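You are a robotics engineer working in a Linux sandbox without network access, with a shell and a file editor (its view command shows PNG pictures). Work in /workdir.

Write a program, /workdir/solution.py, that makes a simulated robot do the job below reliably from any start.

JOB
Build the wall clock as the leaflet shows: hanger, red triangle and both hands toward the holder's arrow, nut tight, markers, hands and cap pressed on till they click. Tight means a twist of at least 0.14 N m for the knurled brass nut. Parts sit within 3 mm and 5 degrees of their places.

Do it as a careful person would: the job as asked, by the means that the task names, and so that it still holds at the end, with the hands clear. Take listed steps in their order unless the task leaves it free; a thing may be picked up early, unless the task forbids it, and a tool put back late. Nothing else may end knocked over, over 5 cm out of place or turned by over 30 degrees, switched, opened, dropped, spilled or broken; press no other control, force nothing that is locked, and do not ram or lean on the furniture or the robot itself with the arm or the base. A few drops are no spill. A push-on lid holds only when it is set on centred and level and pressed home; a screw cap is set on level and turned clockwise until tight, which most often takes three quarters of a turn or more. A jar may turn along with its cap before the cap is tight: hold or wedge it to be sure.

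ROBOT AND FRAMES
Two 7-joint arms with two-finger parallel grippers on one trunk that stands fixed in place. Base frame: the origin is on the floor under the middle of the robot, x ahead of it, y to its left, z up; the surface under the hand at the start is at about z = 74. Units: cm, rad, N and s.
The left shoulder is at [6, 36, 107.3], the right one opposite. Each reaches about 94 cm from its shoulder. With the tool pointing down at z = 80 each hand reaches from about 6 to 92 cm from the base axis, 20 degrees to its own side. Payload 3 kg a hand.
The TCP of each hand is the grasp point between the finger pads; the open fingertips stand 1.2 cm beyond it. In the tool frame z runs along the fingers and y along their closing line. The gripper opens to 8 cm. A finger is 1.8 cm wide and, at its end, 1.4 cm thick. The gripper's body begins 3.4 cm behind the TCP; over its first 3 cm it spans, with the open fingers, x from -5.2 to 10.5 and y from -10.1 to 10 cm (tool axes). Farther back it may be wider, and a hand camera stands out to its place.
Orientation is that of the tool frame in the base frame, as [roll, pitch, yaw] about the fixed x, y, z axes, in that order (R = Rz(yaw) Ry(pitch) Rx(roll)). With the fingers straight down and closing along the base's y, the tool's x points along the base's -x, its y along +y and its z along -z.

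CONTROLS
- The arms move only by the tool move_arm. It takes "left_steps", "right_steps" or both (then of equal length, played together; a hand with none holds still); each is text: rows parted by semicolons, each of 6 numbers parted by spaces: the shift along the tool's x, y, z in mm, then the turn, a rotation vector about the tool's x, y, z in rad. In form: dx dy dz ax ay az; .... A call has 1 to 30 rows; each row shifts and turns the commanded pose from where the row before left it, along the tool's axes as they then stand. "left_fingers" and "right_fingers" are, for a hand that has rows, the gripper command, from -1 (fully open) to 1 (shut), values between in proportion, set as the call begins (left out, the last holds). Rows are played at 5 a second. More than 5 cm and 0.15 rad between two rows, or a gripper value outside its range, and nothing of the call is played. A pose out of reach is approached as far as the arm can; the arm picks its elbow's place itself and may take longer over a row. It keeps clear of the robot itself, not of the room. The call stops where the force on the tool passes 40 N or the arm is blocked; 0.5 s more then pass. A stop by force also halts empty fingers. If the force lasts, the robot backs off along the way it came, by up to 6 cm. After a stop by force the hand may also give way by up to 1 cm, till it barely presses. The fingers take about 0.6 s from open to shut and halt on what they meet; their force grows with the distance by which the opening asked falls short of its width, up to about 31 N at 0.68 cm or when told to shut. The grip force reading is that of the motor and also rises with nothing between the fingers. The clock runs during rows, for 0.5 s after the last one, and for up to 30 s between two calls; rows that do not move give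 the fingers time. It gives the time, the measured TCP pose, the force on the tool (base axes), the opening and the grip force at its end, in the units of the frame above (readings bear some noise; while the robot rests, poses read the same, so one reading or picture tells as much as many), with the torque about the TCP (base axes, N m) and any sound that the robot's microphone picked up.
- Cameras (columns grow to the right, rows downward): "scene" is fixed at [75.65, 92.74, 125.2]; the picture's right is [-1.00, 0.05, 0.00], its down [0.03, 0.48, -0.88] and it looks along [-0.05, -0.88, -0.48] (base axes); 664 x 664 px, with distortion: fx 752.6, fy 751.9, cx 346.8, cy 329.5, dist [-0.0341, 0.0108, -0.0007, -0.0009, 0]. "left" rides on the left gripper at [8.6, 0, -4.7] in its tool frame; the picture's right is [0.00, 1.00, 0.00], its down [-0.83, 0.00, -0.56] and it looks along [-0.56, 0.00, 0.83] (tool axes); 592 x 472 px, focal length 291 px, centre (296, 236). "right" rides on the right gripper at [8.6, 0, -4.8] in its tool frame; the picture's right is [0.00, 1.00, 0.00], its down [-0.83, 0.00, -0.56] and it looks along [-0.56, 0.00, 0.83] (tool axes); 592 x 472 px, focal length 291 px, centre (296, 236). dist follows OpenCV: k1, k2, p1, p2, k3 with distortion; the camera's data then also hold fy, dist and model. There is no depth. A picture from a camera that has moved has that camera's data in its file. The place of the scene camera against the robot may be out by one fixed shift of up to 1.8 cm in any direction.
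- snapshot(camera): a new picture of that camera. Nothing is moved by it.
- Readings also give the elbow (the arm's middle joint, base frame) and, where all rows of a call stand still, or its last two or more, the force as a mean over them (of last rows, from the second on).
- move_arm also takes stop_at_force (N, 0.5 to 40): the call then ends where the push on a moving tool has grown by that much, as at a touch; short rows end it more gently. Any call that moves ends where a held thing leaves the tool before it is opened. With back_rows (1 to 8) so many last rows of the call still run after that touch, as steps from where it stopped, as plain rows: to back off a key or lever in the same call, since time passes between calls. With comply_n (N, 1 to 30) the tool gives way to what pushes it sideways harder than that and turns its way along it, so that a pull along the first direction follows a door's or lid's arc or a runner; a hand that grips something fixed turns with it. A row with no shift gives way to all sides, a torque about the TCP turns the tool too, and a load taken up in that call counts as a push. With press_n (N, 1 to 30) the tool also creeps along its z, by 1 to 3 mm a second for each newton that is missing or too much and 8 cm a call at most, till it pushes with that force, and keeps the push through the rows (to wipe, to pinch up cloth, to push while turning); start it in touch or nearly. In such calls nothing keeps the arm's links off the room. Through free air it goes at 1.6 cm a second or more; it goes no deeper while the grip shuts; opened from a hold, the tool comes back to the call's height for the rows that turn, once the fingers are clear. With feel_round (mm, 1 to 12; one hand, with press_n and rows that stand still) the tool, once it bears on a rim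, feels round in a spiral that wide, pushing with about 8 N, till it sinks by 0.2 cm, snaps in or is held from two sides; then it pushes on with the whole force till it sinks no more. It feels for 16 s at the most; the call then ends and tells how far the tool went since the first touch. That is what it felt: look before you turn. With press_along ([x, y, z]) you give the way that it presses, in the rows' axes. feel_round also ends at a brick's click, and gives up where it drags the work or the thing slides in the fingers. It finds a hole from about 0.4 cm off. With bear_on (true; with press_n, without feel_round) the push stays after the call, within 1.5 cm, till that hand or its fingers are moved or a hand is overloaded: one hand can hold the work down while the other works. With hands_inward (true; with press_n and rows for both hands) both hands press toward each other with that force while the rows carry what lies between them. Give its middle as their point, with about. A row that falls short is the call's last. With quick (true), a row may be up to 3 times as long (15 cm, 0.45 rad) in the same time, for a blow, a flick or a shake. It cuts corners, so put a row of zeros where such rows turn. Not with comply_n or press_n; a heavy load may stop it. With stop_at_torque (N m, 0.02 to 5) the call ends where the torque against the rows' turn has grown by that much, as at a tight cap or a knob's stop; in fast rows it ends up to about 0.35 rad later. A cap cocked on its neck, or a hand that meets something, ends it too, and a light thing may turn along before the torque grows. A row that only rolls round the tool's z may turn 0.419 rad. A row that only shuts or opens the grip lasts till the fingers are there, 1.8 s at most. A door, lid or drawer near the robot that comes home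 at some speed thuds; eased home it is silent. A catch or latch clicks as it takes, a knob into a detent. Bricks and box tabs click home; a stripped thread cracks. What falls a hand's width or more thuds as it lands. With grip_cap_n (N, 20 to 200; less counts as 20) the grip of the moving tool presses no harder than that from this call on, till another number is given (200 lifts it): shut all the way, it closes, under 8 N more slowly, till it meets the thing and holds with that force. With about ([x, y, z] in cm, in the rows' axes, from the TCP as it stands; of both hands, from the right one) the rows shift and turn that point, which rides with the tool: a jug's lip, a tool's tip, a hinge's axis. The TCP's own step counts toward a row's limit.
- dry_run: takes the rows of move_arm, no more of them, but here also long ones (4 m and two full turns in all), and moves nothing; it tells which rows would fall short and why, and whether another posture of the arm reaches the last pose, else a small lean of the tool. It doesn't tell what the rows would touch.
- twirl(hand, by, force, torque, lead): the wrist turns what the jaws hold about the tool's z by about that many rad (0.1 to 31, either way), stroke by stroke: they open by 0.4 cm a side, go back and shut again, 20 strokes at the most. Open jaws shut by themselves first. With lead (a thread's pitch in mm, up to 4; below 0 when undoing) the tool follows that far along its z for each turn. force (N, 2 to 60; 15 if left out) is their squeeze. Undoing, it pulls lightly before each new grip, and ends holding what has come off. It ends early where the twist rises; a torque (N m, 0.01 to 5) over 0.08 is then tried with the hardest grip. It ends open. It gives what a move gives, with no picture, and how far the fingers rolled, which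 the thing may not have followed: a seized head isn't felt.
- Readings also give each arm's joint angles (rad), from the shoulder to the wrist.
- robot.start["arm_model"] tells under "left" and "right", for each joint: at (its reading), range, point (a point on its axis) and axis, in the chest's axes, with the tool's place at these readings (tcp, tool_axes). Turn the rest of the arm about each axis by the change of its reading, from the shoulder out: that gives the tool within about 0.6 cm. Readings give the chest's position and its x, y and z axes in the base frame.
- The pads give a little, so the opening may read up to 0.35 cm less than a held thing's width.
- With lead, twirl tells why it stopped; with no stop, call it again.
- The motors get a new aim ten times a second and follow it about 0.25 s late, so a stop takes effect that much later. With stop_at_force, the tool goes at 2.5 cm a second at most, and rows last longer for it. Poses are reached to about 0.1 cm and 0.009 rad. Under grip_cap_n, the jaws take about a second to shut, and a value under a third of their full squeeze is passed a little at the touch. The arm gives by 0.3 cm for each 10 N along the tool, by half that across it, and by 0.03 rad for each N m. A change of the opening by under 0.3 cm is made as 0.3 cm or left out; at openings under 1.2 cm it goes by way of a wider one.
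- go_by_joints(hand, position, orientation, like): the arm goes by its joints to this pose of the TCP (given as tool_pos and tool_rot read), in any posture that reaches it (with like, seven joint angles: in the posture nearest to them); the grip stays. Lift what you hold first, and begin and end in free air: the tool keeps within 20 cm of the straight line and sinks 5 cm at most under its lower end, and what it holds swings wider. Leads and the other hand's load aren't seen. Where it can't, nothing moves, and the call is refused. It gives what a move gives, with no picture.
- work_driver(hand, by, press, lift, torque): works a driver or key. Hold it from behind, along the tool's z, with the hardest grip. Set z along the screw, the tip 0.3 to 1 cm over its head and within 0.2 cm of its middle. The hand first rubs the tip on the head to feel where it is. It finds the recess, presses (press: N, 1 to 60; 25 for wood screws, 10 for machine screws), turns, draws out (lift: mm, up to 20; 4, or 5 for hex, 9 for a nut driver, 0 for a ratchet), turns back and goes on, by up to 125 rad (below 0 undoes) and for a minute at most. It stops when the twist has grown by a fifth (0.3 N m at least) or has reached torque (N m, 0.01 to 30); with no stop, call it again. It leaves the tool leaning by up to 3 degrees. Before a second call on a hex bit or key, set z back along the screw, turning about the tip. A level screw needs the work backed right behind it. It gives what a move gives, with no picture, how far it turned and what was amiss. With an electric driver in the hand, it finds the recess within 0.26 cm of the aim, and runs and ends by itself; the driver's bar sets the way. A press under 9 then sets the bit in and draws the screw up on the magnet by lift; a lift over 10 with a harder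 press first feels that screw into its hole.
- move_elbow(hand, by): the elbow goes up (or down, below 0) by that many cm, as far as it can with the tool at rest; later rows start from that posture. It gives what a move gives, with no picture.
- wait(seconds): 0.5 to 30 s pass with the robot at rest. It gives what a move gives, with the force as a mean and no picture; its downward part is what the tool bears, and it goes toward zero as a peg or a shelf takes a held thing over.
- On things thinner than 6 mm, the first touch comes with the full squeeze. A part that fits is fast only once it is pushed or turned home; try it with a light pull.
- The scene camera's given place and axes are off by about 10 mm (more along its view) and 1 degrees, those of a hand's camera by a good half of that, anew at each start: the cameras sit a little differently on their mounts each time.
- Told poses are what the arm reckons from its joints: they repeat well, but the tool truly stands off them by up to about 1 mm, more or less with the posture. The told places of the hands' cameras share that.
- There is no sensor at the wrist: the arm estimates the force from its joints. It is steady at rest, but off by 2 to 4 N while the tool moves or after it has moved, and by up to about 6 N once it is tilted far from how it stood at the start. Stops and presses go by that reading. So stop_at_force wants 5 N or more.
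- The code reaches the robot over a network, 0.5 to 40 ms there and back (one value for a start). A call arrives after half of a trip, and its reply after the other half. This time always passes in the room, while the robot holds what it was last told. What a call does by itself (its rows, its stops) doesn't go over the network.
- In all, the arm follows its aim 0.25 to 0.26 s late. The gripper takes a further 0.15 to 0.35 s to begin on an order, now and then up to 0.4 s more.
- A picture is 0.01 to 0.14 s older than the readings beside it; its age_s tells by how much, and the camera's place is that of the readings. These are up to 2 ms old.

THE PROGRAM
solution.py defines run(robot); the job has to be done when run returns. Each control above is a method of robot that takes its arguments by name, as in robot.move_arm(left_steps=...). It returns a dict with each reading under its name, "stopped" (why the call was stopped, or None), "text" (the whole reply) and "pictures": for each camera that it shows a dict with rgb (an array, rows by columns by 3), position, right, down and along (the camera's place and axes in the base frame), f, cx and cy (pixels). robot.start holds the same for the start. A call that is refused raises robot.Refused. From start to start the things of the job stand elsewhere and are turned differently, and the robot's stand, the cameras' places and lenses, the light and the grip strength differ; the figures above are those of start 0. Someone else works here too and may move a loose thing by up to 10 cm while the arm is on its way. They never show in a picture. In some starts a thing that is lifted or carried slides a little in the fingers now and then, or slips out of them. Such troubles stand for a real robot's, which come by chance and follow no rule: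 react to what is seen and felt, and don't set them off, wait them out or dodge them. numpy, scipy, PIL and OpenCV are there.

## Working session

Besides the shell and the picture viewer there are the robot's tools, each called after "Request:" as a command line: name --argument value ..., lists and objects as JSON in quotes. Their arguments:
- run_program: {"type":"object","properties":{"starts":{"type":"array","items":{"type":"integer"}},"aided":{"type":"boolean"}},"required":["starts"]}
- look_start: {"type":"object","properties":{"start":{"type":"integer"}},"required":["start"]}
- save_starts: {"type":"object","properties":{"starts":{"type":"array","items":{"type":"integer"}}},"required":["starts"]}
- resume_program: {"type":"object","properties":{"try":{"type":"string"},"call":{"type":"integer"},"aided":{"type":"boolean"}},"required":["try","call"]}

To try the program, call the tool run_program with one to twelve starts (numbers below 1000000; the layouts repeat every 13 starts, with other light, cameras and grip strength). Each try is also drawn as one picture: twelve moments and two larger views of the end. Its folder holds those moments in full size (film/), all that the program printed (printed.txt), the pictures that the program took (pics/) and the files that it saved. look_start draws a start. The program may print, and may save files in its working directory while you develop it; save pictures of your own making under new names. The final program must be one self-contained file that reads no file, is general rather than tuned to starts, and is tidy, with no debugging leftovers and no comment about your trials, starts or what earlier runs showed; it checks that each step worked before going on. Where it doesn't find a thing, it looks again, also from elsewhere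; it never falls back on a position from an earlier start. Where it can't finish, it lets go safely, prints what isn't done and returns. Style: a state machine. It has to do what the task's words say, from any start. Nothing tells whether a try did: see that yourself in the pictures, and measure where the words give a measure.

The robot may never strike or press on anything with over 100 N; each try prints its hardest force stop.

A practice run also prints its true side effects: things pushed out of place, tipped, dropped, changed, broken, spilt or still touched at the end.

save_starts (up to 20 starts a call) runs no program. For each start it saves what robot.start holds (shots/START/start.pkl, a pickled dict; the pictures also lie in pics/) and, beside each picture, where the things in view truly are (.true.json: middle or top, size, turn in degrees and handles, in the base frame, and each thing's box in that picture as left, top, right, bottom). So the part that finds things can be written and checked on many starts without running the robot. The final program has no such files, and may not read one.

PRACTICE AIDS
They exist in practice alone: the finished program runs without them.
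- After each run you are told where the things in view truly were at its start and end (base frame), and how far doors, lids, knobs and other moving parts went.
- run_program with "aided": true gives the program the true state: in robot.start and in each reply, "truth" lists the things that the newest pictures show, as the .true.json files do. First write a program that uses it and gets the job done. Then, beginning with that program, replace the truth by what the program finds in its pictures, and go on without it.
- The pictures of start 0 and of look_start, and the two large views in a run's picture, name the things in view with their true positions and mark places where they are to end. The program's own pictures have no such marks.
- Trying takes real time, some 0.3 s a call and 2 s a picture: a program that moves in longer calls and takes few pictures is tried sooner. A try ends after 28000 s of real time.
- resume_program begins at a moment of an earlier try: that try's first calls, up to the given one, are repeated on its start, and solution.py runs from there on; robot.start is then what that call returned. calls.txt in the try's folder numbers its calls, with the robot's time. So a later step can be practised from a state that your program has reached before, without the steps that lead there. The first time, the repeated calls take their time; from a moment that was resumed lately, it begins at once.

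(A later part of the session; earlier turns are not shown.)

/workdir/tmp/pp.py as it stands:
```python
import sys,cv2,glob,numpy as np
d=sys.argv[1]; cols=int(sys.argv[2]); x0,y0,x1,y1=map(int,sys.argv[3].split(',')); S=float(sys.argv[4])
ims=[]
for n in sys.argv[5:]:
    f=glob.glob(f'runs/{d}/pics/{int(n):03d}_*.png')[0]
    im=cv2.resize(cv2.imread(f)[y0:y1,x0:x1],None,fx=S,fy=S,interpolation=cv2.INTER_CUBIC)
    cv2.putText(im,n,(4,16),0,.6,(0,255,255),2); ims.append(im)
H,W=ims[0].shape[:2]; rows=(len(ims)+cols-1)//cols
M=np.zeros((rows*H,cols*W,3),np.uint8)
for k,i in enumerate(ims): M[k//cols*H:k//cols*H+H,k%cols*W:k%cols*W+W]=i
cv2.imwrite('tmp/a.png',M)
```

View /workdir/tmp/a.png

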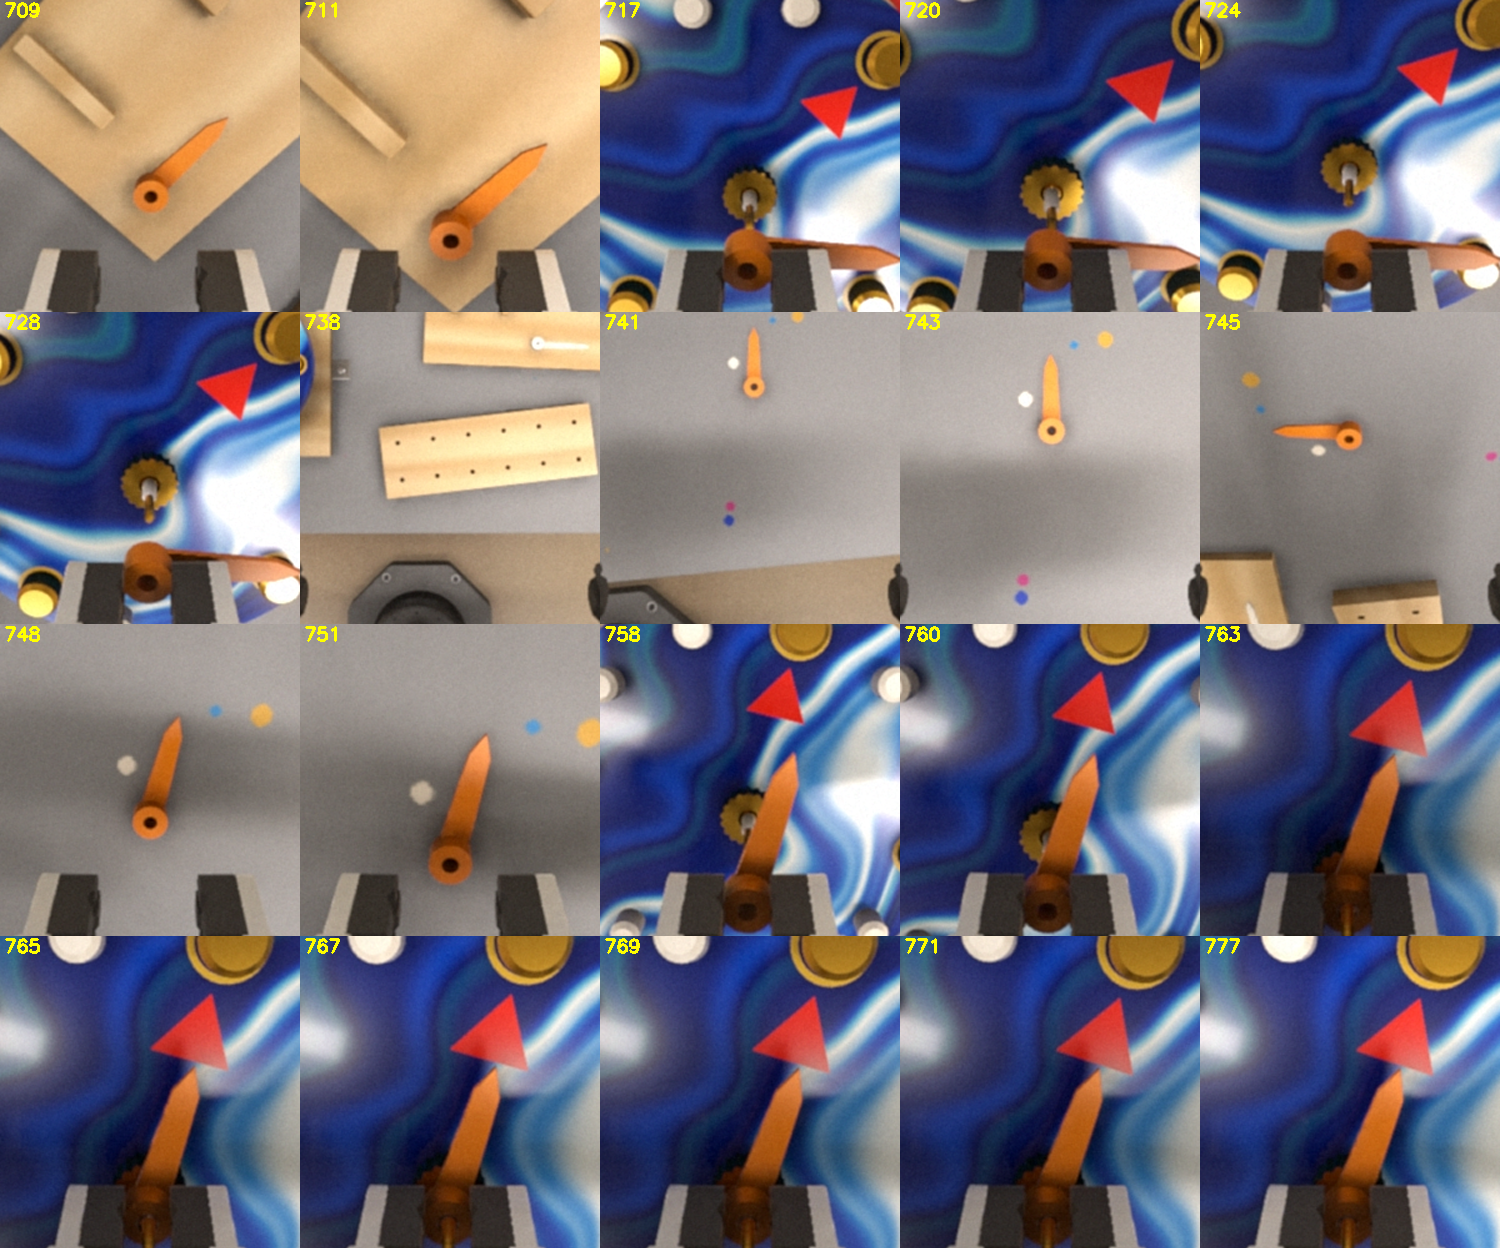

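Request:
run_program --starts '[2001,2002,2003,2004,2005,2006,2007,2008,2009,2010,2011,2012]'

```text
start 2001: the program ran to its end; ended at 1219 s after 762 calls; force stops 1, the hardest at 40 N; side effects: none; picture: runs/081_start2001/film.png
truly, at the start (base frame, cm): clock movement middle [82.8, 40.5, 77.4], turned -19.0 degrees; red rubber spacer middle [86.6, -8.5, 75.8], turned -92.0 degrees; blue resin dial middle [64.5, 40.4, 80.5], turned -70.0 degrees; steel washer middle [86.3, -14.5, 75.7], turned -92.0 degrees; knurled brass nut middle [86.1, -20.5, 75.2], turned -92.0 degrees; large gold marker middle [64.9, -9.6, 75.6], turned -97.0 degrees; large gold marker middle [64.5, -13.7, 75.6], turned -97.0 degrees; large gold marker middle [69.3, -10.1, 75.6], turned -97.0 degrees; large gold marker middle [68.8, -14.2, 75.6], turned -97.0 degrees; small white marker middle [64.0, -17.9, 75.6], turned -97.0 degrees; small white marker middle [63.5, -22.1, 75.6], turned -97.0 degrees; small white marker middle [63.0, -26.3, 75.6], turned -97.0 degrees; small white marker middle [62.6, -30.4, 75.6], turned -97.0 degrees; small white marker middle [68.4, -18.4, 75.6], turned -97.0 degrees; small white marker middle [67.9, -22.6, 75.6], turned -97.0 degrees; small white marker middle [67.4, -26.8, 75.6], turned -97.0 degrees
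truly, at the end (base frame, cm): blue resin dial middle [72.9, 14.9, 77.8], turned -91.0 degrees; knurled brass nut middle [72.9, 14.9, 78.9], turned -106.0 degrees; large gold marker middle [80.7, 14.7, 78.5], turned -59.0 degrees; large gold marker middle [72.7, 7.1, 78.5], turned -86.0 degrees; large gold marker middle [73.0, 22.7, 78.5], turned -54.0 degrees; large gold marker middle [65.1, 15.0, 78.5], turned -78.0 degrees; small white marker middle [79.7, 18.6, 78.5], turned -72.0 degrees; small white marker middle [79.5, 10.8, 78.5], turned -63.0 degrees; small white marker middle [76.6, 8.0, 78.5], turned -72.0 degrees; small white marker middle [66.2, 18.9, 78.5], turned -62.0 degrees; small white marker middle [76.9, 21.5, 78.5], turned -70.0 degrees; small white marker middle [69.1, 21.7, 78.5], turned -62.0 degrees; small white marker middle [68.8, 8.2, 78.5], turned -69.0 degrees; small white marker middle [66.0, 11.1, 78.5], turned -65.0 degrees; short hour hand middle [74.8, 14.9, 79.8], turned -91.0 degrees; long minute hand middle [75.8, 14.9, 80.7], turned -91.0 degrees
the clock is built

start 2002: the program ran to its end; ended at 1205 s after 760 calls; force stops 0; side effects: none; picture: runs/081_start2002/film.png
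truly, at the start (base frame, cm): clock movement middle [80.4, 40.3, 77.4], turned -22.0 degrees; red rubber spacer middle [83.4, -7.6, 75.8], turned -92.0 degrees; blue resin dial middle [63.3, 42.1, 80.5], turned -84.0 degrees; steel washer middle [83.3, -13.6, 75.7], turned -92.0 degrees; knurled brass nut middle [83.1, -19.6, 75.2], turned -92.0 degrees; large gold marker middle [64.7, -4.8, 75.6], turned -100.0 degrees; large gold marker middle [63.9, -9.0, 75.6], turned -100.0 degrees; large gold marker middle [69.0, -5.6, 75.6], turned -100.0 degrees; large gold marker middle [68.2, -9.8, 75.6], turned -100.0 degrees; small white marker middle [63.1, -13.1, 75.6], turned -100.0 degrees; small white marker middle [62.4, -17.2, 75.6], turned -100.0 degrees; small white marker middle [61.6, -21.4, 75.6], turned -100.0 degrees; small white marker middle [60.9, -25.5, 75.6], turned -100.0 degrees; small white marker middle [67.5, -13.9, 75.6], turned -100.0 degrees; small white marker middle [66.7, -18.0, 75.6], turned -100.0 degrees; small white marker middle [65.9, -22.2, 75.6], turned -100.0 degrees
truly, at the end (base frame, cm): blue resin dial middle [73.0, 14.9, 77.8], turned -90.0 degrees; knurled brass nut middle [73.1, 15.0, 78.9], turned -114.0 degrees; large gold marker middle [80.8, 15.0, 78.5], turned -74.0 degrees; large gold marker middle [73.1, 7.1, 78.5], turned -85.0 degrees; large gold marker middle [72.9, 22.7, 78.5], turned -114.0 degrees; large gold marker middle [65.2, 14.9, 78.5], turned -77.0 degrees; small white marker middle [79.7, 18.9, 78.5], turned -71.0 degrees; small white marker middle [79.8, 11.1, 78.5], turned -76.0 degrees; small white marker middle [77.0, 8.2, 78.5], turned -87.0 degrees; small white marker middle [66.2, 18.8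, 78.5], turned -62.0 degrees; small white marker middle [76.8, 21.7, 78.5], turned -70.0 degrees; small white marker middle [69.0, 21.7, 78.5], turned -78.0 degrees; small white marker middle [69.2, 8.1, 78.5], turned -84.0 degrees; small white marker middle [66.3, 11.0, 78.5], turned -64.0 degrees; short hour hand middle [74.9, 14.9, 79.8], turned -90.0 degrees; long minute hand middle [75.9, 15.0, 80.7], turned -90.0 degrees
the clock is built

start 2003: the program ran to its end; ended at 1202 s after 753 calls; force stops 0; side effects: none; picture: runs/081_start2003/film.png
truly, at the start (base frame, cm): clock movement middle [87.0, 35.8, 77.4], turned -45.0 degrees; red rubber spacer middle [85.9, -9.3, 75.8], turned -97.0 degrees; blue resin dial middle [64.6, 37.0, 80.5], turned -92.0 degrees; steel washer middle [85.1, -15.3, 75.7], turned -97.0 degrees; knurled brass nut middle [84.4, -21.2, 75.2], turned -97.0 degrees; large gold marker middle [64.7, -8.1, 75.6], turned -85.0 degrees; large gold marker middle [65.0, -12.3, 75.6], turned -85.0 degrees; large gold marker middle [69.1, -7.8, 75.6], turned -85.0 degrees; large gold marker middle [69.4, -12.0, 75.6], turned -85.0 degrees; small white marker middle [65.4, -16.5, 75.6], turned -85.0 degrees; small white marker middle [65.7, -20.7, 75.6], turned -85.0 degrees; small white marker middle [66.0, -24.9, 75.6], turned -85.0 degrees; small white marker middle [66.4, -29.1, 75.6], turned -85.0 degrees; small white marker middle [69.7, -16.1, 75.6], turned -85.0 degrees; small white marker middle [70.1, -20.3, 75.6], turned -85.0 degrees; small white marker middle [70.4, -24.5, 75.6], turned -85.0 degrees
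truly, at the end (base frame, cm): blue resin dial middle [72.9, 15.1, 77.8], turned -91.0 degrees; knurled brass nut middle [73.0, 15.1, 78.9], turned -108.0 degrees; large gold marker middle [80.7, 14.9, 78.5], turned -60.0 degrees; large gold marker middle [72.7, 7.3, 78.5], turned -71.0 degrees; large gold marker middle [73.1, 22.9, 78.5], turned -56.0 degrees; large gold marker middle [65.1, 15.3, 78.5], turned -62.0 degrees; small white marker middle [79.8, 18.8, 78.5], turned -58.0 degrees; small white marker middle [79.6, 11.0, 78.5], turned -64.0 degrees; small white marker middle [76.6, 8.2, 78.5], turned -58.0 degrees; small white marker middle [66.3, 19.1, 78.5], turned -47.0 degrees; small white marker middle [77.0, 21.7, 78.5], turned -55.0 degrees; small white marker middle [69.2, 21.9, 78.5], turned -62.0 degrees; small white marker middle [68.9, 8.4, 78.5], turned -55.0 degrees; small white marker middle [66.1, 11.3, 78.5], turned -51.0 degrees; short hour hand middle [74.8, 15.0, 79.8], turned -90.0 degrees; long minute hand middle [75.8, 15.0, 80.7], turned -91.0 degrees
the clock is built

start 2004: the program ran to its end; ended at 1284 s after 780 calls; force stops 0; side effects: none; picture: runs/081_start2004/film.png
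truly, at the start (base frame, cm): clock movement middle [86.8, 37.9, 77.4], turned -18.0 degrees; red rubber spacer middle [84.8, -3.5, 75.8], turned -88.0 degrees; blue resin dial middle [66.9, 44.7, 80.5], turned -129.0 degrees; steel washer middle [85.0, -9.5, 75.7], turned -88.0 degrees; knurled brass nut middle [85.2, -15.5, 75.2], turned -88.0 degrees; large gold marker middle [60.4, -0.5, 75.6], turned -91.0 degrees; large gold marker middle [60.3, -4.7, 75.6], turned -91.0 degrees; large gold marker middle [64.8, -0.6, 75.6], turned -91.0 degrees; large gold marker middle [64.7, -4.8, 75.6], turned -91.0 degrees; small white marker middle [60.3, -8.9, 75.6], turned -91.0 degrees; small white marker middle [60.2, -13.1, 75.6], turned -91.0 degrees; small white marker middle [60.1, -17.3, 75.6], turned -91.0 degrees; small white marker middle [60.0, -21.5, 75.6], turned -91.0 degrees; small white marker middle [64.7, -9.0, 75.6], turned -91.0 degrees; small white marker middle [64.6, -13.2, 75.6], turned -91.0 degrees; small white marker middle [64.5, -17.4, 75.6], turned -91.0 degrees
truly, at the end (base frame, cm): blue resin dial middle [73.0, 14.9, 77.8], turned -90.0 degrees; knurled brass nut middle [73.1, 15.0, 78.9], turned -113.0 degrees; large gold marker middle [80.8, 14.9, 78.5], turned -60.0 degrees; large gold marker middle [73.0, 7.1, 78.5], turned -86.0 degrees; large gold marker middle [73.0, 22.7, 78.5], turned -54.0 degrees; large gold marker middle [65.2, 14.9, 78.5], turned -77.0 degrees; small white marker middle [79.8, 18.8, 78.5], turned -59.0 degrees; small white marker middle [79.8, 11.0, 78.5], turned -64.0 degrees; small white marker middle [76.9, 8.2, 78.5], turned -72.0 degrees; small white marker middle [66.3, 18.8, 78.5], turned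 -63.0 degrees; small white marker middle [76.9, 21.7, 78.5], turned -70.0 degrees; small white marker middle [69.1, 21.7, 78.5], turned -61.0 degrees; small white marker middle [69.1, 8.2, 78.5], turned -70.0 degrees; small white marker middle [66.2, 11.0, 78.5], turned -67.0 degrees; short hour hand middle [74.9, 14.9, 79.8], turned -90.0 degrees; long minute hand middle [75.9, 14.9, 80.7], turned -90.0 degrees
cap: the right arm was stopped: stopped in row 19 (right hand): the held thing left the tool; the commanded pose is now the measured one
the clock is built

start 2005: the program ran to its end; ended at 1303 s after 822 calls; force stops 0; side effects: none; picture: runs/081_start2005/film.png
truly, at the start (base frame, cm): clock movement middle [81.7, 41.7, 77.4], turned -7.0 degrees; red rubber spacer middle [84.6, -0.6, 75.8], turned -93.0 degrees; blue resin dial middle [61.0, 40.0, 80.5], turned -135.0 degrees; steel washer middle [84.2, -6.6, 75.7], turned -93.0 degrees; knurled brass nut middle [83.9, -12.6, 75.2], turned -93.0 degrees; large gold marker middle [65.1, -1.4, 75.6], turned -102.0 degrees; large gold marker middle [64.2, -5.5, 75.6], turned -102.0 degrees; large gold marker middle [69.4, -2.3, 75.6], turned -102.0 degrees; large gold marker middle [68.5, -6.4, 75.6], turned -102.0 degrees; small white marker middle [63.4, -9.6, 75.6], turned -102.0 degrees; small white marker middle [62.5, -13.7, 75.6], turned -102.0 degrees; small white marker middle [61.6, -17.8, 75.6], turned -102.0 degrees; small white marker middle [60.8, -21.9, 75.6], turned -102.0 degrees; small white marker middle [67.7, -10.5, 75.6], turned -102.0 degrees; small white marker middle [66.8, -14.6, 75.6], turned -102.0 degrees; small white marker middle [65.9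, -18.7, 75.6], turned -102.0 degrees
truly, at the end (base frame, cm): blue resin dial middle [73.1, 14.8, 77.8], turned -89.0 degrees; knurled brass nut middle [73.1, 14.9, 78.9], turned -99.0 degrees; large gold marker middle [80.9, 15.0, 78.5], turned -134.0 degrees; large gold marker middle [73.2, 7.0, 78.5], turned -101.0 degrees; large gold marker middle [72.9, 22.6, 78.5], turned -70.0 degrees; large gold marker middle [65.3, 14.7, 78.5], turned -77.0 degrees; small white marker middle [79.7, 18.9, 78.5], turned -72.0 degrees; small white marker middle [79.9, 11.1, 78.5], turned -77.0 degrees; small white marker middle [77.1, 8.2, 78.5], turned -87.0 degrees; small white marker middle [66.2, 18.6, 78.5], turned -77.0 degrees; small white marker middle [76.8, 21.7, 78.5], turned -71.0 degrees; small white marker middle [69.0, 21.5, 78.5], turned -79.0 degrees; small white marker middle [69.3, 8.0, 78.5], turned -84.0 degrees; small white marker middle [66.4, 10.8, 78.5], turned -81.0 degrees; short hour hand middle [74.9, 14.9, 79.8], turned -90.0 degrees; long minute hand middle [75.9, 14.9, 80.7], turned -89.0 degrees
hour hand: the hour hand can't be made out in the fingers
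hour hand: the hour hand can't be made out in the fingers
hour hand: the hour hand can't be made out in the fingers
the clock is built

start 2006: the program ran to its end; ended at 1190 s after 739 calls; force stops 1, the hardest at 40 N; side effects: none; picture: runs/081_start2006/film.png
truly, at the start (base frame, cm): clock movement middle [84.4, 42.8, 77.4], turned -38.0 degrees; red rubber spacer middle [80.0, -9.6, 75.8], turned -80.0 degrees; blue resin dial middle [64.9, 35.5, 80.5], turned -94.0 degrees; steel washer middle [81.1, -15.5, 75.7], turned -80.0 degrees; knurled brass nut middle [82.2, -21.4, 75.2], turned -80.0 degrees; large gold marker middle [59.4, -5.5, 75.6], turned -86.0 degrees; large gold marker middle [59.6, -9.7, 75.6], turned -86.0 degrees; large gold marker middle [63.8, -5.3, 75.6], turned -86.0 degrees; large gold marker middle [64.0, -9.5, 75.6], turned -86.0 degrees; small white marker middle [59.9, -13.9, 75.6], turned -86.0 degrees; small white marker middle [60.1, -18.1, 75.6], turned -86.0 degrees; small white marker middle [60.4, -22.3, 75.6], turned -86.0 degrees; small white marker middle [60.7, -26.5, 75.6], turned -86.0 degrees; small white marker middle [64.3, -13.7, 75.6], turned -86.0 degrees; small white marker middle [64.5, -17.8, 75.6], turned -86.0 degrees; small white marker middle [64.8, -22.0, 75.6], turned -86.0 degrees
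truly, at the end (base frame, cm): blue resin dial middle [73.1, 15.0, 77.8], turned -91.0 degrees; knurled brass nut middle [73.1, 15.0, 78.9], turned -89.0 degrees; large gold marker middle [80.9, 14.9, 78.5], turned -59.0 degrees; large gold marker middle [73.0, 7.2, 78.5], turned -87.0 degrees; large gold marker middle [73.2, 22.8, 78.5], turned -55.0 degrees; large gold marker middle [65.3, 15.1, 78.5], turned -63.0 degrees; small white marker middle [79.9, 18.8, 78.5], turned -57.0 degrees; small white marker middle [79.8, 11.0, 78.5], turned -65.0 degrees; small white marker middle [76.9, 8.2, 78.5], turned -72.0 degrees; small white marker middle [66.4, 19.0, 78.5], turned -47.0 degrees; small white marker middle [77.1, 21.7, 78.5], turned -56.0 degrees; small white marker middle [69.3, 21.8, 78.5], turned -64.0 degrees; small white marker middle [69.1, 8.3, 78.5], turned -70.0 degrees; small white marker middle [66.3, 11.2, 78.5], turned -51.0 degrees; short hour hand middle [74.9, 15.0, 79.8], turned -91.0 degrees; long minute hand middle [75.9, 15.0, 80.7], turned -90.0 degrees
the clock is built

start 2007: the program ran to its end; ended at 1172 s after 726 calls; force stops 0; side effects: none; picture: runs/081_start2007/film.png
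truly, at the start (base frame, cm): clock movement middle [86.9, 34.6, 77.4], turned -16.0 degrees; red rubber spacer middle [84.6, -5.6, 75.8], turned -91.0 degrees; blue resin dial middle [64.2, 39.2, 80.5], turned -129.0 degrees; steel washer middle [84.5, -11.6, 75.7], turned -91.0 degrees; knurled brass nut middle [84.5, -17.6, 75.2], turned -91.0 degrees; large gold marker middle [59.1, -1.3, 75.6], turned -87.0 degrees; large gold marker middle [59.3, -5.5, 75.6], turned -87.0 degrees; large gold marker middle [63.5, -1.1, 75.6], turned -87.0 degrees; large gold marker middle [63.7, -5.3, 75.6], turned -87.0 degrees; small white marker middle [59.5, -9.7, 75.6], turned -87.0 degrees; small white marker middle [59.8, -13.9, 75.6], turned -87.0 degrees; small white marker middle [60.0, -18.1, 75.6], turned -87.0 degrees; small white marker middle [60.2, -22.3, 75.6], turned -87.0 degrees; small white marker middle [63.9, -9.5, 75.6], turned -87.0 degrees; small white marker middle [64.1, -13.7, 75.6], turned -87.0 degrees; small white marker middle [64.4, -17.9, 75.6], turned -87.0 degrees
truly, at the end (base frame, cm): blue resin dial middle [73.1, 15.1, 77.8], turned -91.0 degrees; knurled brass nut middle [73.1, 15.1, 78.9], turned -113.0 degrees; large gold marker middle [80.9, 14.9, 78.5], turned -60.0 degrees; large gold marker middle [73.0, 7.3, 78.5], turned -85.0 degrees; large gold marker middle [73.3, 22.9, 78.5], turned -55.0 degrees; large gold marker middle [65.3, 15.2, 78.5], turned -78.0 degrees; small white marker middle [80.0, 18.8, 78.5], turned -58.0 degrees; small white marker middle [79.8, 11.0, 78.5], turned -63.0 degrees; small white marker middle [76.9, 8.2, 78.5], turned -72.0 degrees; small white marker middle [66.5, 19.1, 78.5], turned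 -62.0 degrees; small white marker middle [77.2, 21.7, 78.5], turned -55.0 degrees; small white marker middle [69.4, 21.9, 78.5], turned -66.0 degrees; small white marker middle [69.1, 8.4, 78.5], turned -68.0 degrees; small white marker middle [66.3, 11.3, 78.5], turned -66.0 degrees; short hour hand middle [74.9, 15.1, 79.8], turned -91.0 degrees; long minute hand middle [75.9, 15.0, 80.7], turned -91.0 degrees
the clock is built

start 2008: the program ran to its end; ended at 1212 s after 748 calls; force stops 0; side effects: none; picture: runs/081_start2008/film.png
truly, at the start (base frame, cm): clock movement middle [88.9, 35.9, 77.4], turned -14.0 degrees; red rubber spacer middle [81.8, -10.6, 75.8], turned -93.0 degrees; blue resin dial middle [62.0, 43.3, 80.5], turned -105.0 degrees; steel washer middle [81.5, -16.6, 75.7], turned -93.0 degrees; knurled brass nut middle [81.2, -22.6, 75.2], turned -93.0 degrees; large gold marker middle [59.7, -4.2, 75.6], turned -83.0 degrees; large gold marker middle [60.2, -8.4, 75.6], turned -83.0 degrees; large gold marker middle [64.1, -3.7, 75.6], turned -83.0 degrees; large gold marker middle [64.6, -7.9, 75.6], turned -83.0 degrees; small white marker middle [60.7, -12.6, 75.6], turned -83.0 degrees; small white marker middle [61.2, -16.8, 75.6], turned -83.0 degrees; small white marker middle [61.7, -20.9, 75.6], turned -83.0 degrees; small white marker middle [62.1, -25.1, 75.6], turned -83.0 degrees; small white marker middle [65.1, -12.1, 75.6], turned -83.0 degrees; small white marker middle [65.5, -16.3, 75.6], turned -83.0 degrees; small white marker middle [66.0, -20.4, 75.6], turned -83.0 degrees
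truly, at the end (base frame, cm): blue resin dial middle [73.0, 15.0, 77.8], turned -92.0 degrees; knurled brass nut middle [73.0, 15.0, 78.9], turned -104.0 degrees; large gold marker middle [80.7, 14.7, 78.5], turned -61.0 degrees; large gold marker middle [72.7, 7.2, 78.5], turned -72.0 degrees; large gold marker middle [73.3, 22.8, 78.5], turned -56.0 degrees; large gold marker middle [65.2, 15.3, 78.5], turned -63.0 degrees; small white marker middle [79.9, 18.6, 78.5], turned -59.0 degrees; small white marker middle [79.6, 10.8, 78.5], turned -63.0 degrees; small white marker middle [76.6, 8.1, 78.5], turned -72.0 degrees; small white marker middle [66.4, 19.2, 78.5], turned -47.0 degrees; small white marker middle [77.1, 21.6, 78.5], turned -57.0 degrees; small white marker middle [69.3, 21.9, 78.5], turned -63.0 degrees; small white marker middle [68.8, 8.4, 78.5], turned -69.0 degrees; small white marker middle [66.1, 11.4, 78.5], turned -50.0 degrees; short hour hand middle [74.9, 15.0, 79.8], turned -91.0 degrees; long minute hand middle [75.9, 15.0, 80.7], turned -91.0 degrees
the clock is built

start 2009: the program ran to its end; ended at 1552 s after 351 calls; force stops 1, the hardest at 43 N; side effects: none; picture: runs/081_start2009/film.png
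truly, at the start (base frame, cm): clock movement middle [85.5, 40.0, 77.4], turned -2.0 degrees; red rubber spacer middle [85.2, -5.8, 75.8], turned -86.0 degrees; blue resin dial middle [68.3, 45.7, 80.5], turned -63.0 degrees; steel washer middle [85.5, -11.8, 75.7], turned -86.0 degrees; knurled brass nut middle [85.9, -17.8, 75.2], turned -86.0 degrees; large gold marker middle [66.3, -3.9, 75.6], turned -93.0 degrees; large gold marker middle [66.0, -8.1, 75.6], turned -93.0 degrees; large gold marker middle [70.7, -4.2, 75.6], turned -93.0 degrees; large gold marker middle [70.4, -8.4, 75.6], turned -93.0 degrees; small white marker middle [65.8, -12.3, 75.6], turned -93.0 degrees; small white marker middle [65.6, -16.5, 75.6], turned -93.0 degrees; small white marker middle [65.3, -20.7, 75.6], turned -93.0 degrees; small white marker middle [65.1, -24.9, 75.6], turned -93.0 degrees; small white marker middle [70.2, -12.6, 75.6], turned -93.0 degrees; small white marker middle [70.0, -16.7, 75.6], turned -93.0 degrees; small white marker middle [69.7, -20.9, 75.6], turned -93.0 degrees
truly, at the end (base frame, cm): blue resin dial middle [68.3, 45.7, 80.5], turned -63.0 degrees; dial stand middle [68.3, 45.7, 77.0], turned -53.0 degrees
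movement: the movement can't be made out in the fingers
movement: the movement can't be made out in the fingers
movement: the movement has turned in the fingers
movement: there is no place to lay the movement down
movement: the movement can't be made out in the fingers
movement: the movement is not in the fingers
movement: the movement is not down in its pocket
movement: the movement is nowhere in sight
movement: the movement is nowhere in sight
movement: the movement is nowhere in sight
not done: movement, red spacer, dial, washer, nut, running the nut down, aligning the dial, tightening the nut, gold marker, gold marker, gold marker, gold marker, pressing the gold markers, white marker, white marker, white marker, white marker, white marker, white marker, white marker, white marker, pressing the white markers, hour hand, minute hand, cap, last inspection

start 2010: the program ran to its end; ended at 1275 s after 804 calls; force stops 0; side effects: none; picture: runs/081_start2010/film.png
truly, at the start (base frame, cm): clock movement middle [86.3, 35.2, 77.4], turned -55.0 degrees; red rubber spacer middle [84.1, -6.6, 75.8], turned -93.0 degrees; blue resin dial middle [66.0, 41.6, 80.5], turned -99.0 degrees; steel washer middle [83.8, -12.6, 75.7], turned -93.0 degrees; knurled brass nut middle [83.5, -18.6, 75.2], turned -93.0 degrees; large gold marker middle [59.5, -5.1, 75.6], turned -74.0 degrees; large gold marker middle [60.7, -9.1, 75.6], turned -74.0 degrees; large gold marker middle [63.8, -3.9, 75.6], turned -74.0 degrees; large gold marker middle [64.9, -7.9, 75.6], turned -74.0 degrees; small white marker middle [61.9, -13.2, 75.6], turned -74.0 degrees; small white marker middle [63.1, -17.2, 75.6], turned -74.0 degrees; small white marker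 middle [64.3, -21.2, 75.6], turned -74.0 degrees; small white marker middle [65.5, -25.3, 75.6], turned -74.0 degrees; small white marker middle [66.1, -11.9, 75.6], turned -74.0 degrees; small white marker middle [67.3, -16.0, 75.6], turned -74.0 degrees; small white marker middle [68.5, -20.0, 75.6], turned -74.0 degrees
truly, at the end (base frame, cm): blue resin dial middle [73.0, 14.9, 77.8], turned -91.0 degrees; knurled brass nut middle [73.0, 15.0, 78.9], turned -131.0 degrees; large gold marker middle [80.8, 14.8, 78.5], turned -44.0 degrees; large gold marker middle [72.8, 7.1, 78.5], turned -71.0 degrees; large gold marker middle [73.1, 22.7, 78.5], turned -54.0 degrees; large gold marker middle [65.2, 15.1, 78.5], turned -63.0 degrees; small white marker middle [79.8, 18.7, 78.5], turned -42.0 degrees; small white marker middle [79.6, 10.9, 78.5], turned -48.0 degrees; small white marker middle [76.7, 8.1, 78.5], turned -57.0 degrees; small white marker middle [66.3, 19.0, 78.5], turned -46.0 degrees; small white marker middle [77.0, 21.6, 78.5], turned -40.0 degrees; small white marker middle [69.2, 21.8, 78.5], turned -46.0 degrees; small white marker middle [68.9, 8.3, 78.5], turned -54.0 degrees; small white marker middle [66.1, 11.2, 78.5], turned -51.0 degrees; short hour hand middle [74.9, 14.9, 79.8], turned -91.0 degrees; long minute hand middle [75.9, 14.9, 80.7], turned -91.0 degrees
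nut: the nut is no longer where it was
the clock is built

start 2011: the program ran to its end; ended at 1268 s after 786 calls; force stops 0; side effects: none; picture: runs/081_start2011/film.png
truly, at the start (base frame, cm): clock movement middle [83.4, 43.1, 77.4], turned 16.0 degrees; red rubber spacer middle [81.8, -10.3, 75.8], turned -99.0 degrees; blue resin dial middle [59.2, 44.7, 80.5], turned -100.0 degrees; steel washer middle [80.8, -16.2, 75.7], turned -99.0 degrees; knurled brass nut middle [79.8, -22.2, 75.2], turned -99.0 degrees; large gold marker middle [57.7, -3.9, 75.6], turned -89.0 degrees; large gold marker middle [57.8, -8.1, 75.6], turned -89.0 degrees; large gold marker middle [62.1, -3.8, 75.6], turned -89.0 degrees; large gold marker middle [62.2, -8.0, 75.6], turned -89.0 degrees; small white marker middle [57.9, -12.3, 75.6], turned -89.0 degrees; small white marker middle [58.0, -16.5, 75.6], turned -89.0 degrees; small white marker middle [58.1, -20.7, 75.6], turned -89.0 degrees; small white marker middle [58.2, -24.9, 75.6], turned -89.0 degrees; small white marker middle [62.3, -12.2, 75.6], turned -89.0 degrees; small white marker middle [62.4, -16.4, 75.6], turned -89.0 degrees; small white marker middle [62.5, -20.6, 75.6], turned -89.0 degrees
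truly, at the end (base frame, cm): blue resin dial middle [73.0, 15.1, 77.8], turned -91.0 degrees; knurled brass nut middle [73.1, 15.1, 78.9], turned -105.0 degrees; large gold marker middle [80.8, 15.0, 78.5], turned -60.0 degrees; large gold marker middle [72.9, 7.3, 78.5], turned -85.0 degrees; large gold marker middle [73.1, 22.9, 78.5], turned -72.0 degrees; large gold marker middle [65.2, 15.2, 78.5], turned -77.0 degrees; small white marker middle [79.8, 18.9, 78.5], turned -57.0 degrees; small white marker middle [79.7, 11.1, 78.5], turned -62.0 degrees; small white marker middle [76.8, 8.3, 78.5], turned -72.0 degrees; small white marker middle [66.3, 19.1, 78.5], turned -61.0 degrees; small white marker middle [77.0, 21.8, 78.5], turned -55.0 degrees; small white marker middle [69.2, 21.9, 78.5], turned -60.0 degrees; small white marker middle [69.0, 8.4, 78.5], turned -69.0 degrees; small white marker middle [66.2, 11.3, 78.5], turned -64.0 degrees; short hour hand middle [74.9, 15.1, 79.8], turned -90.0 degrees; long minute hand middle [75.9, 15.0, 80.7], turned -90.0 degrees
movement: the left arm was stopped: stopped in row 7 (left hand): the held thing left the tool; the commanded pose is now the measured one
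washer: the right arm was stopped: stopped in row 4 (right hand): the held thing left the tool; the commanded pose is now the measured one
minute hand: the right arm was stopped: stopped in row 10 (right hand): the held thing left the tool; the commanded pose is now the measured one
the clock is built

start 2012: the program ran to its end; ended at 1254 s after 766 calls; force stops 0; side effects: none; picture: runs/081_start2012/film.png
truly, at the start (base frame, cm): clock movement middle [85.4, 35.6, 77.4], turned -4.0 degrees; red rubber spacer middle [74.9, -11.1, 75.8], turned -91.0 degrees; blue resin dial middle [66.5, 47.3, 80.5], turned -125.0 degrees; steel washer middle [74.8, -17.1, 75.7], turned -91.0 degrees; knurled brass nut middle [74.7, -23.1, 75.2], turned -91.0 degrees; large gold marker middle [58.0, -2.8, 75.6], turned -89.0 degrees; large gold marker middle [58.1, -7.0, 75.6], turned -89.0 degrees; large gold marker middle [62.4, -2.7, 75.6], turned -89.0 degrees; large gold marker middle [62.5, -6.9, 75.6], turned -89.0 degrees; small white marker middle [58.1, -11.2, 75.6], turned -89.0 degrees; small white marker middle [58.1, -15.4, 75.6], turned -89.0 degrees; small white marker middle [58.2, -19.6, 75.6], turned -89.0 degrees; small white marker middle [58.2, -23.8, 75.6], turned -89.0 degrees; small white marker middle [62.5, -11.1, 75.6], turned -89.0 degrees; small white marker middle [62.5, -15.3, 75.6], turned -89.0 degrees; small white marker middle [62.6, -19.5, 75.6], turned -89.0 degrees
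truly, at the end (base frame, cm): blue resin dial middle [73.0, 15.0, 77.8], turned -91.0 degrees; knurled brass nut middle [73.1, 15.0, 78.9], turned -102.0 degrees; large gold marker middle [80.8, 14.8, 78.5], turned -60.0 degrees; large gold marker middle [72.8, 7.2, 78.5], turned -87.0 degrees; large gold marker middle [73.2, 22.8, 78.5], turned -55.0 degrees; large gold marker middle [65.2, 15.2, 78.5], turned -78.0 degrees; small white marker middle [79.9, 18.7, 78.5], turned -57.0 degrees; small white marker middle [79.7, 10.9, 78.5], turned -63.0 degrees; small white marker middle [76.7, 8.1, 78.5], turned -72.0 degrees; small white marker middle [66.4, 19.0, 78.5], turned -61.0 degrees; small white marker middle [77.1, 21.6, 78.5], turned -56.0 degrees; small white marker middle [69.3, 21.8, 78.5], turned -61.0 degrees; small white marker middle [68.9, 8.3, 78.5], turned -69.0 degrees; small white marker middle [66.2, 11.2, 78.5], turned -66.0 degrees; short hour hand middle [74.9, 14.9, 79.8], turned -91.0 degrees; long minute hand middle [75.9, 14.9, 80.7], turned -91.0 degrees
the clock is built
```

```bash
cd /workdir; ls runs/081_start2009/pics/*.png | xargs -n1 basename | tr '\n' ' '; sed -n 50,110p runs/081_start2009/calls.txt | tr '\n' ';'
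```

```text
000_left.png 000_right.png 000_scene.png 006_left.png 010_left.png 012_left.png 015_left.png 017_left.png 020_left.png 022_left.png 025_left.png 027_left.png 030_left.png 032_left.png 038_right.png 042_right.png 044_right.png 047_right.png 049_right.png 052_right.png 054_right.png 057_right.png 059_right.png 062_right.png 065_right.png 070_left.png 073_left.png 077_left.png 079_left.png 083_left.png 085_left.png 093_left.png 095_left.png 099_left.png 104_left.png 108_left.png 114_left.png 116_left.png 120_left.png 123_left.png 128_left.png 131_left.png 133_left.png 136_left.png 140_left.png 143_left.png 145_left.png 148_left.png 151_left.png 154_left.png 158_left.png 161_left.png 163_left.png 165_left.png 168_left.png 170_left.png 172_left.png 175_left.png 177_left.png 179_left.png 182_left.png 184_left.png 186_left.png 189_left.png 191_left.png 193_left.png 195_left.png 199_right.png 202_right.png 206_left.png 210_left.png 212_left.png 214_left.png 218_right.png 220_right.png 224_left.png 228_left.png 231_left.png 234_left.png 237_left.png 240_left.png 243_left.png 246_left.png 248_left.png 250_left.png 253_left.png 255_left.png 257_left.png 260_left.png 262_left.png 264_left.png 267_left.png 269_left.png 271_left.png 273_left.png 276_left.png 278_left.png 282_left.png 284_left.png 287_left.png 289_left.png 291_left.png 293_left.png 296_right.png 299_right.png 302_left.png 305_left.png 307_left.png 309_left.png 312_right.png 315_right.png 318_left.png 321_left.png 323_left.png 326_left.png 329_left.png 331_left.png 333_left.png 336_left.png 338_left.png 341_left.png 343_left.png 346_left.png 348_left.png 350_left.png 352_left.png 354_left.png 356_left.png 359_left.png 361_left.png 363_left.png 367_left.png 369_left.png 371_left.png 373_left.png 375_left.png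 377_left.png 380_right.png 383_right.png 386_left.png 388_left.png 390_left.png 393_left.png 396_right.png 398_right.png 401_left.png 404_left.png 50 94.3 s move_arm;51 94.3 s snapshot;52 97.2 s go_by_joints;53 98.8 s move_arm;54 105.5 s move_arm;55 105.5 s snapshot;56 106.7 s go_by_joints;57 108.2 s move_arm;58 108.2 s snapshot;59 110.8 s go_by_joints;60 112.5 s move_arm;61 112.5 s snapshot;62 115.6 s move_arm;63 115.6 s snapshot;64 118.8 s dry_run;65 122.9 s move_arm;66 122.9 s snapshot;67 124.4 s move_arm;68 124.4 s snapshot;69 126.1 s move_arm;70 128.8 s move_arm;71 130.2 s move_arm;72 130.2 s dry_run;73 134.5 s move_arm;74 134.5 s snapshot;75 136.6 s move_arm;76 136.6 s snapshot;77 138.6 s move_arm;78 139.8 s move_arm;79 140.7 s move_arm;80 140.7 s snapshot;81 142.2 s move_arm;82 142.2 s dry_run;83 143.7 s move_arm;84 143.7 s snapshot;85 145.2 s move_arm;86 145.2 s dry_run;87 146.7 s move_arm;88 146.7 s snapshot;89 148.3 s move_arm;90 151.1 s move_arm;91 151.1 s dry_run;92 153.0 s move_arm;93 153.0 s snapshot;94 154.6 s move_arm;95 154.6 s snapshot;96 156.1 s move_arm;97 156.1 s dry_run;98 157.6 s move_arm;99 157.6 s snapshot;100 159.2 s move_arm;101 159.2 s snapshot;102 160.9 s move_arm;103 161.8 s move_arm;104 163.1 s move_arm;105 165.8 s move_arm;106 165.8 s snapshot;107 169.1 s move_arm;108 169.1 s snapshot;109 172.2 s move_arm;110 172.2 s snapshot;
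```

View /workdir/runs/081_start2009/film.png

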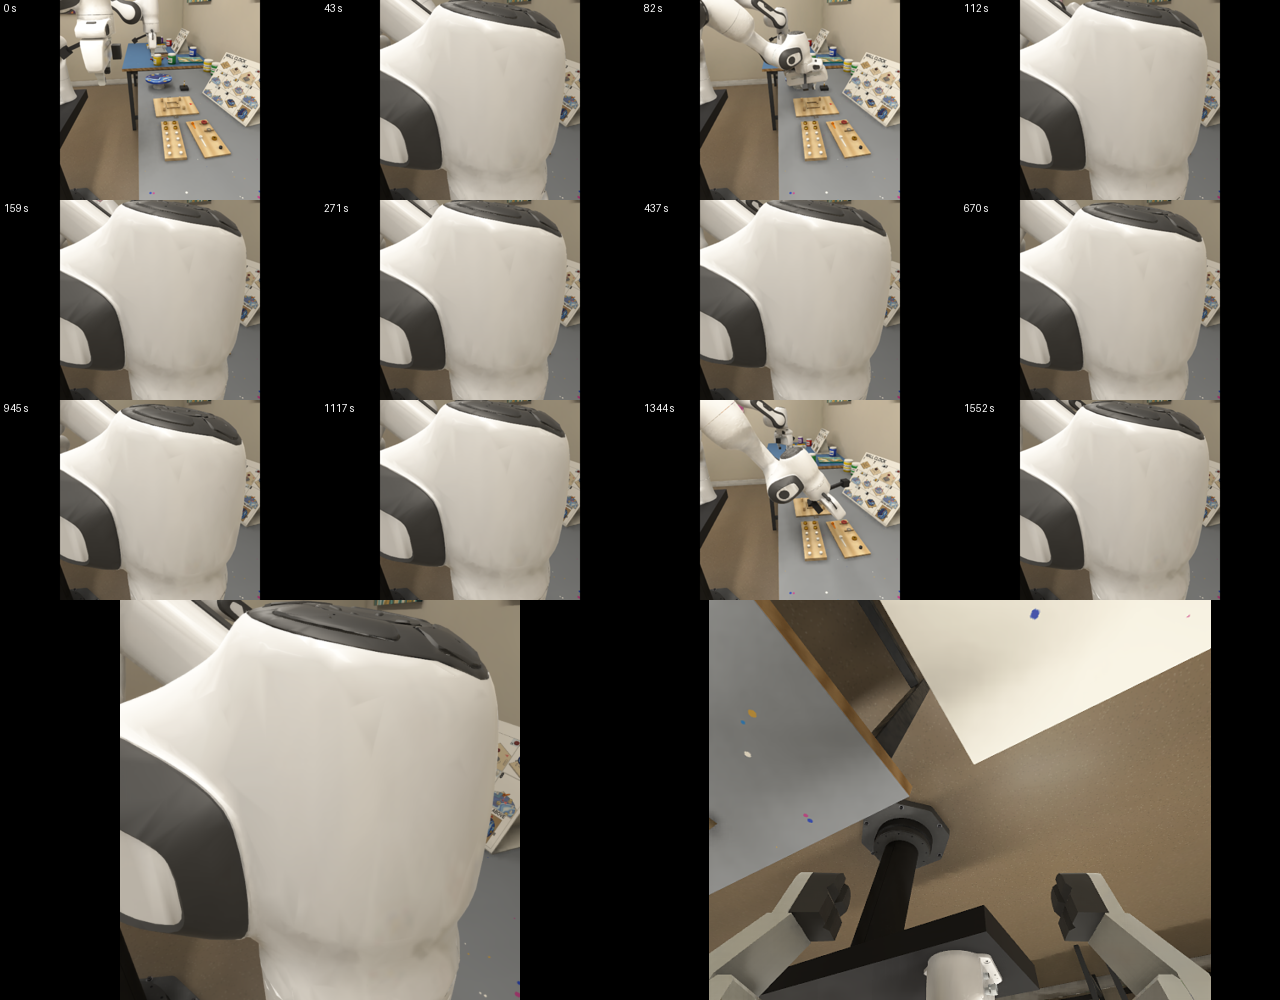

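```bash
cd /workdir; python tmp/pp.py 081_start2009 4 96,100,496,440 0.95 83 85 93 95 99 104 108 114 116 120 123 128 131 133 136 140
```

```text
(no output)
```

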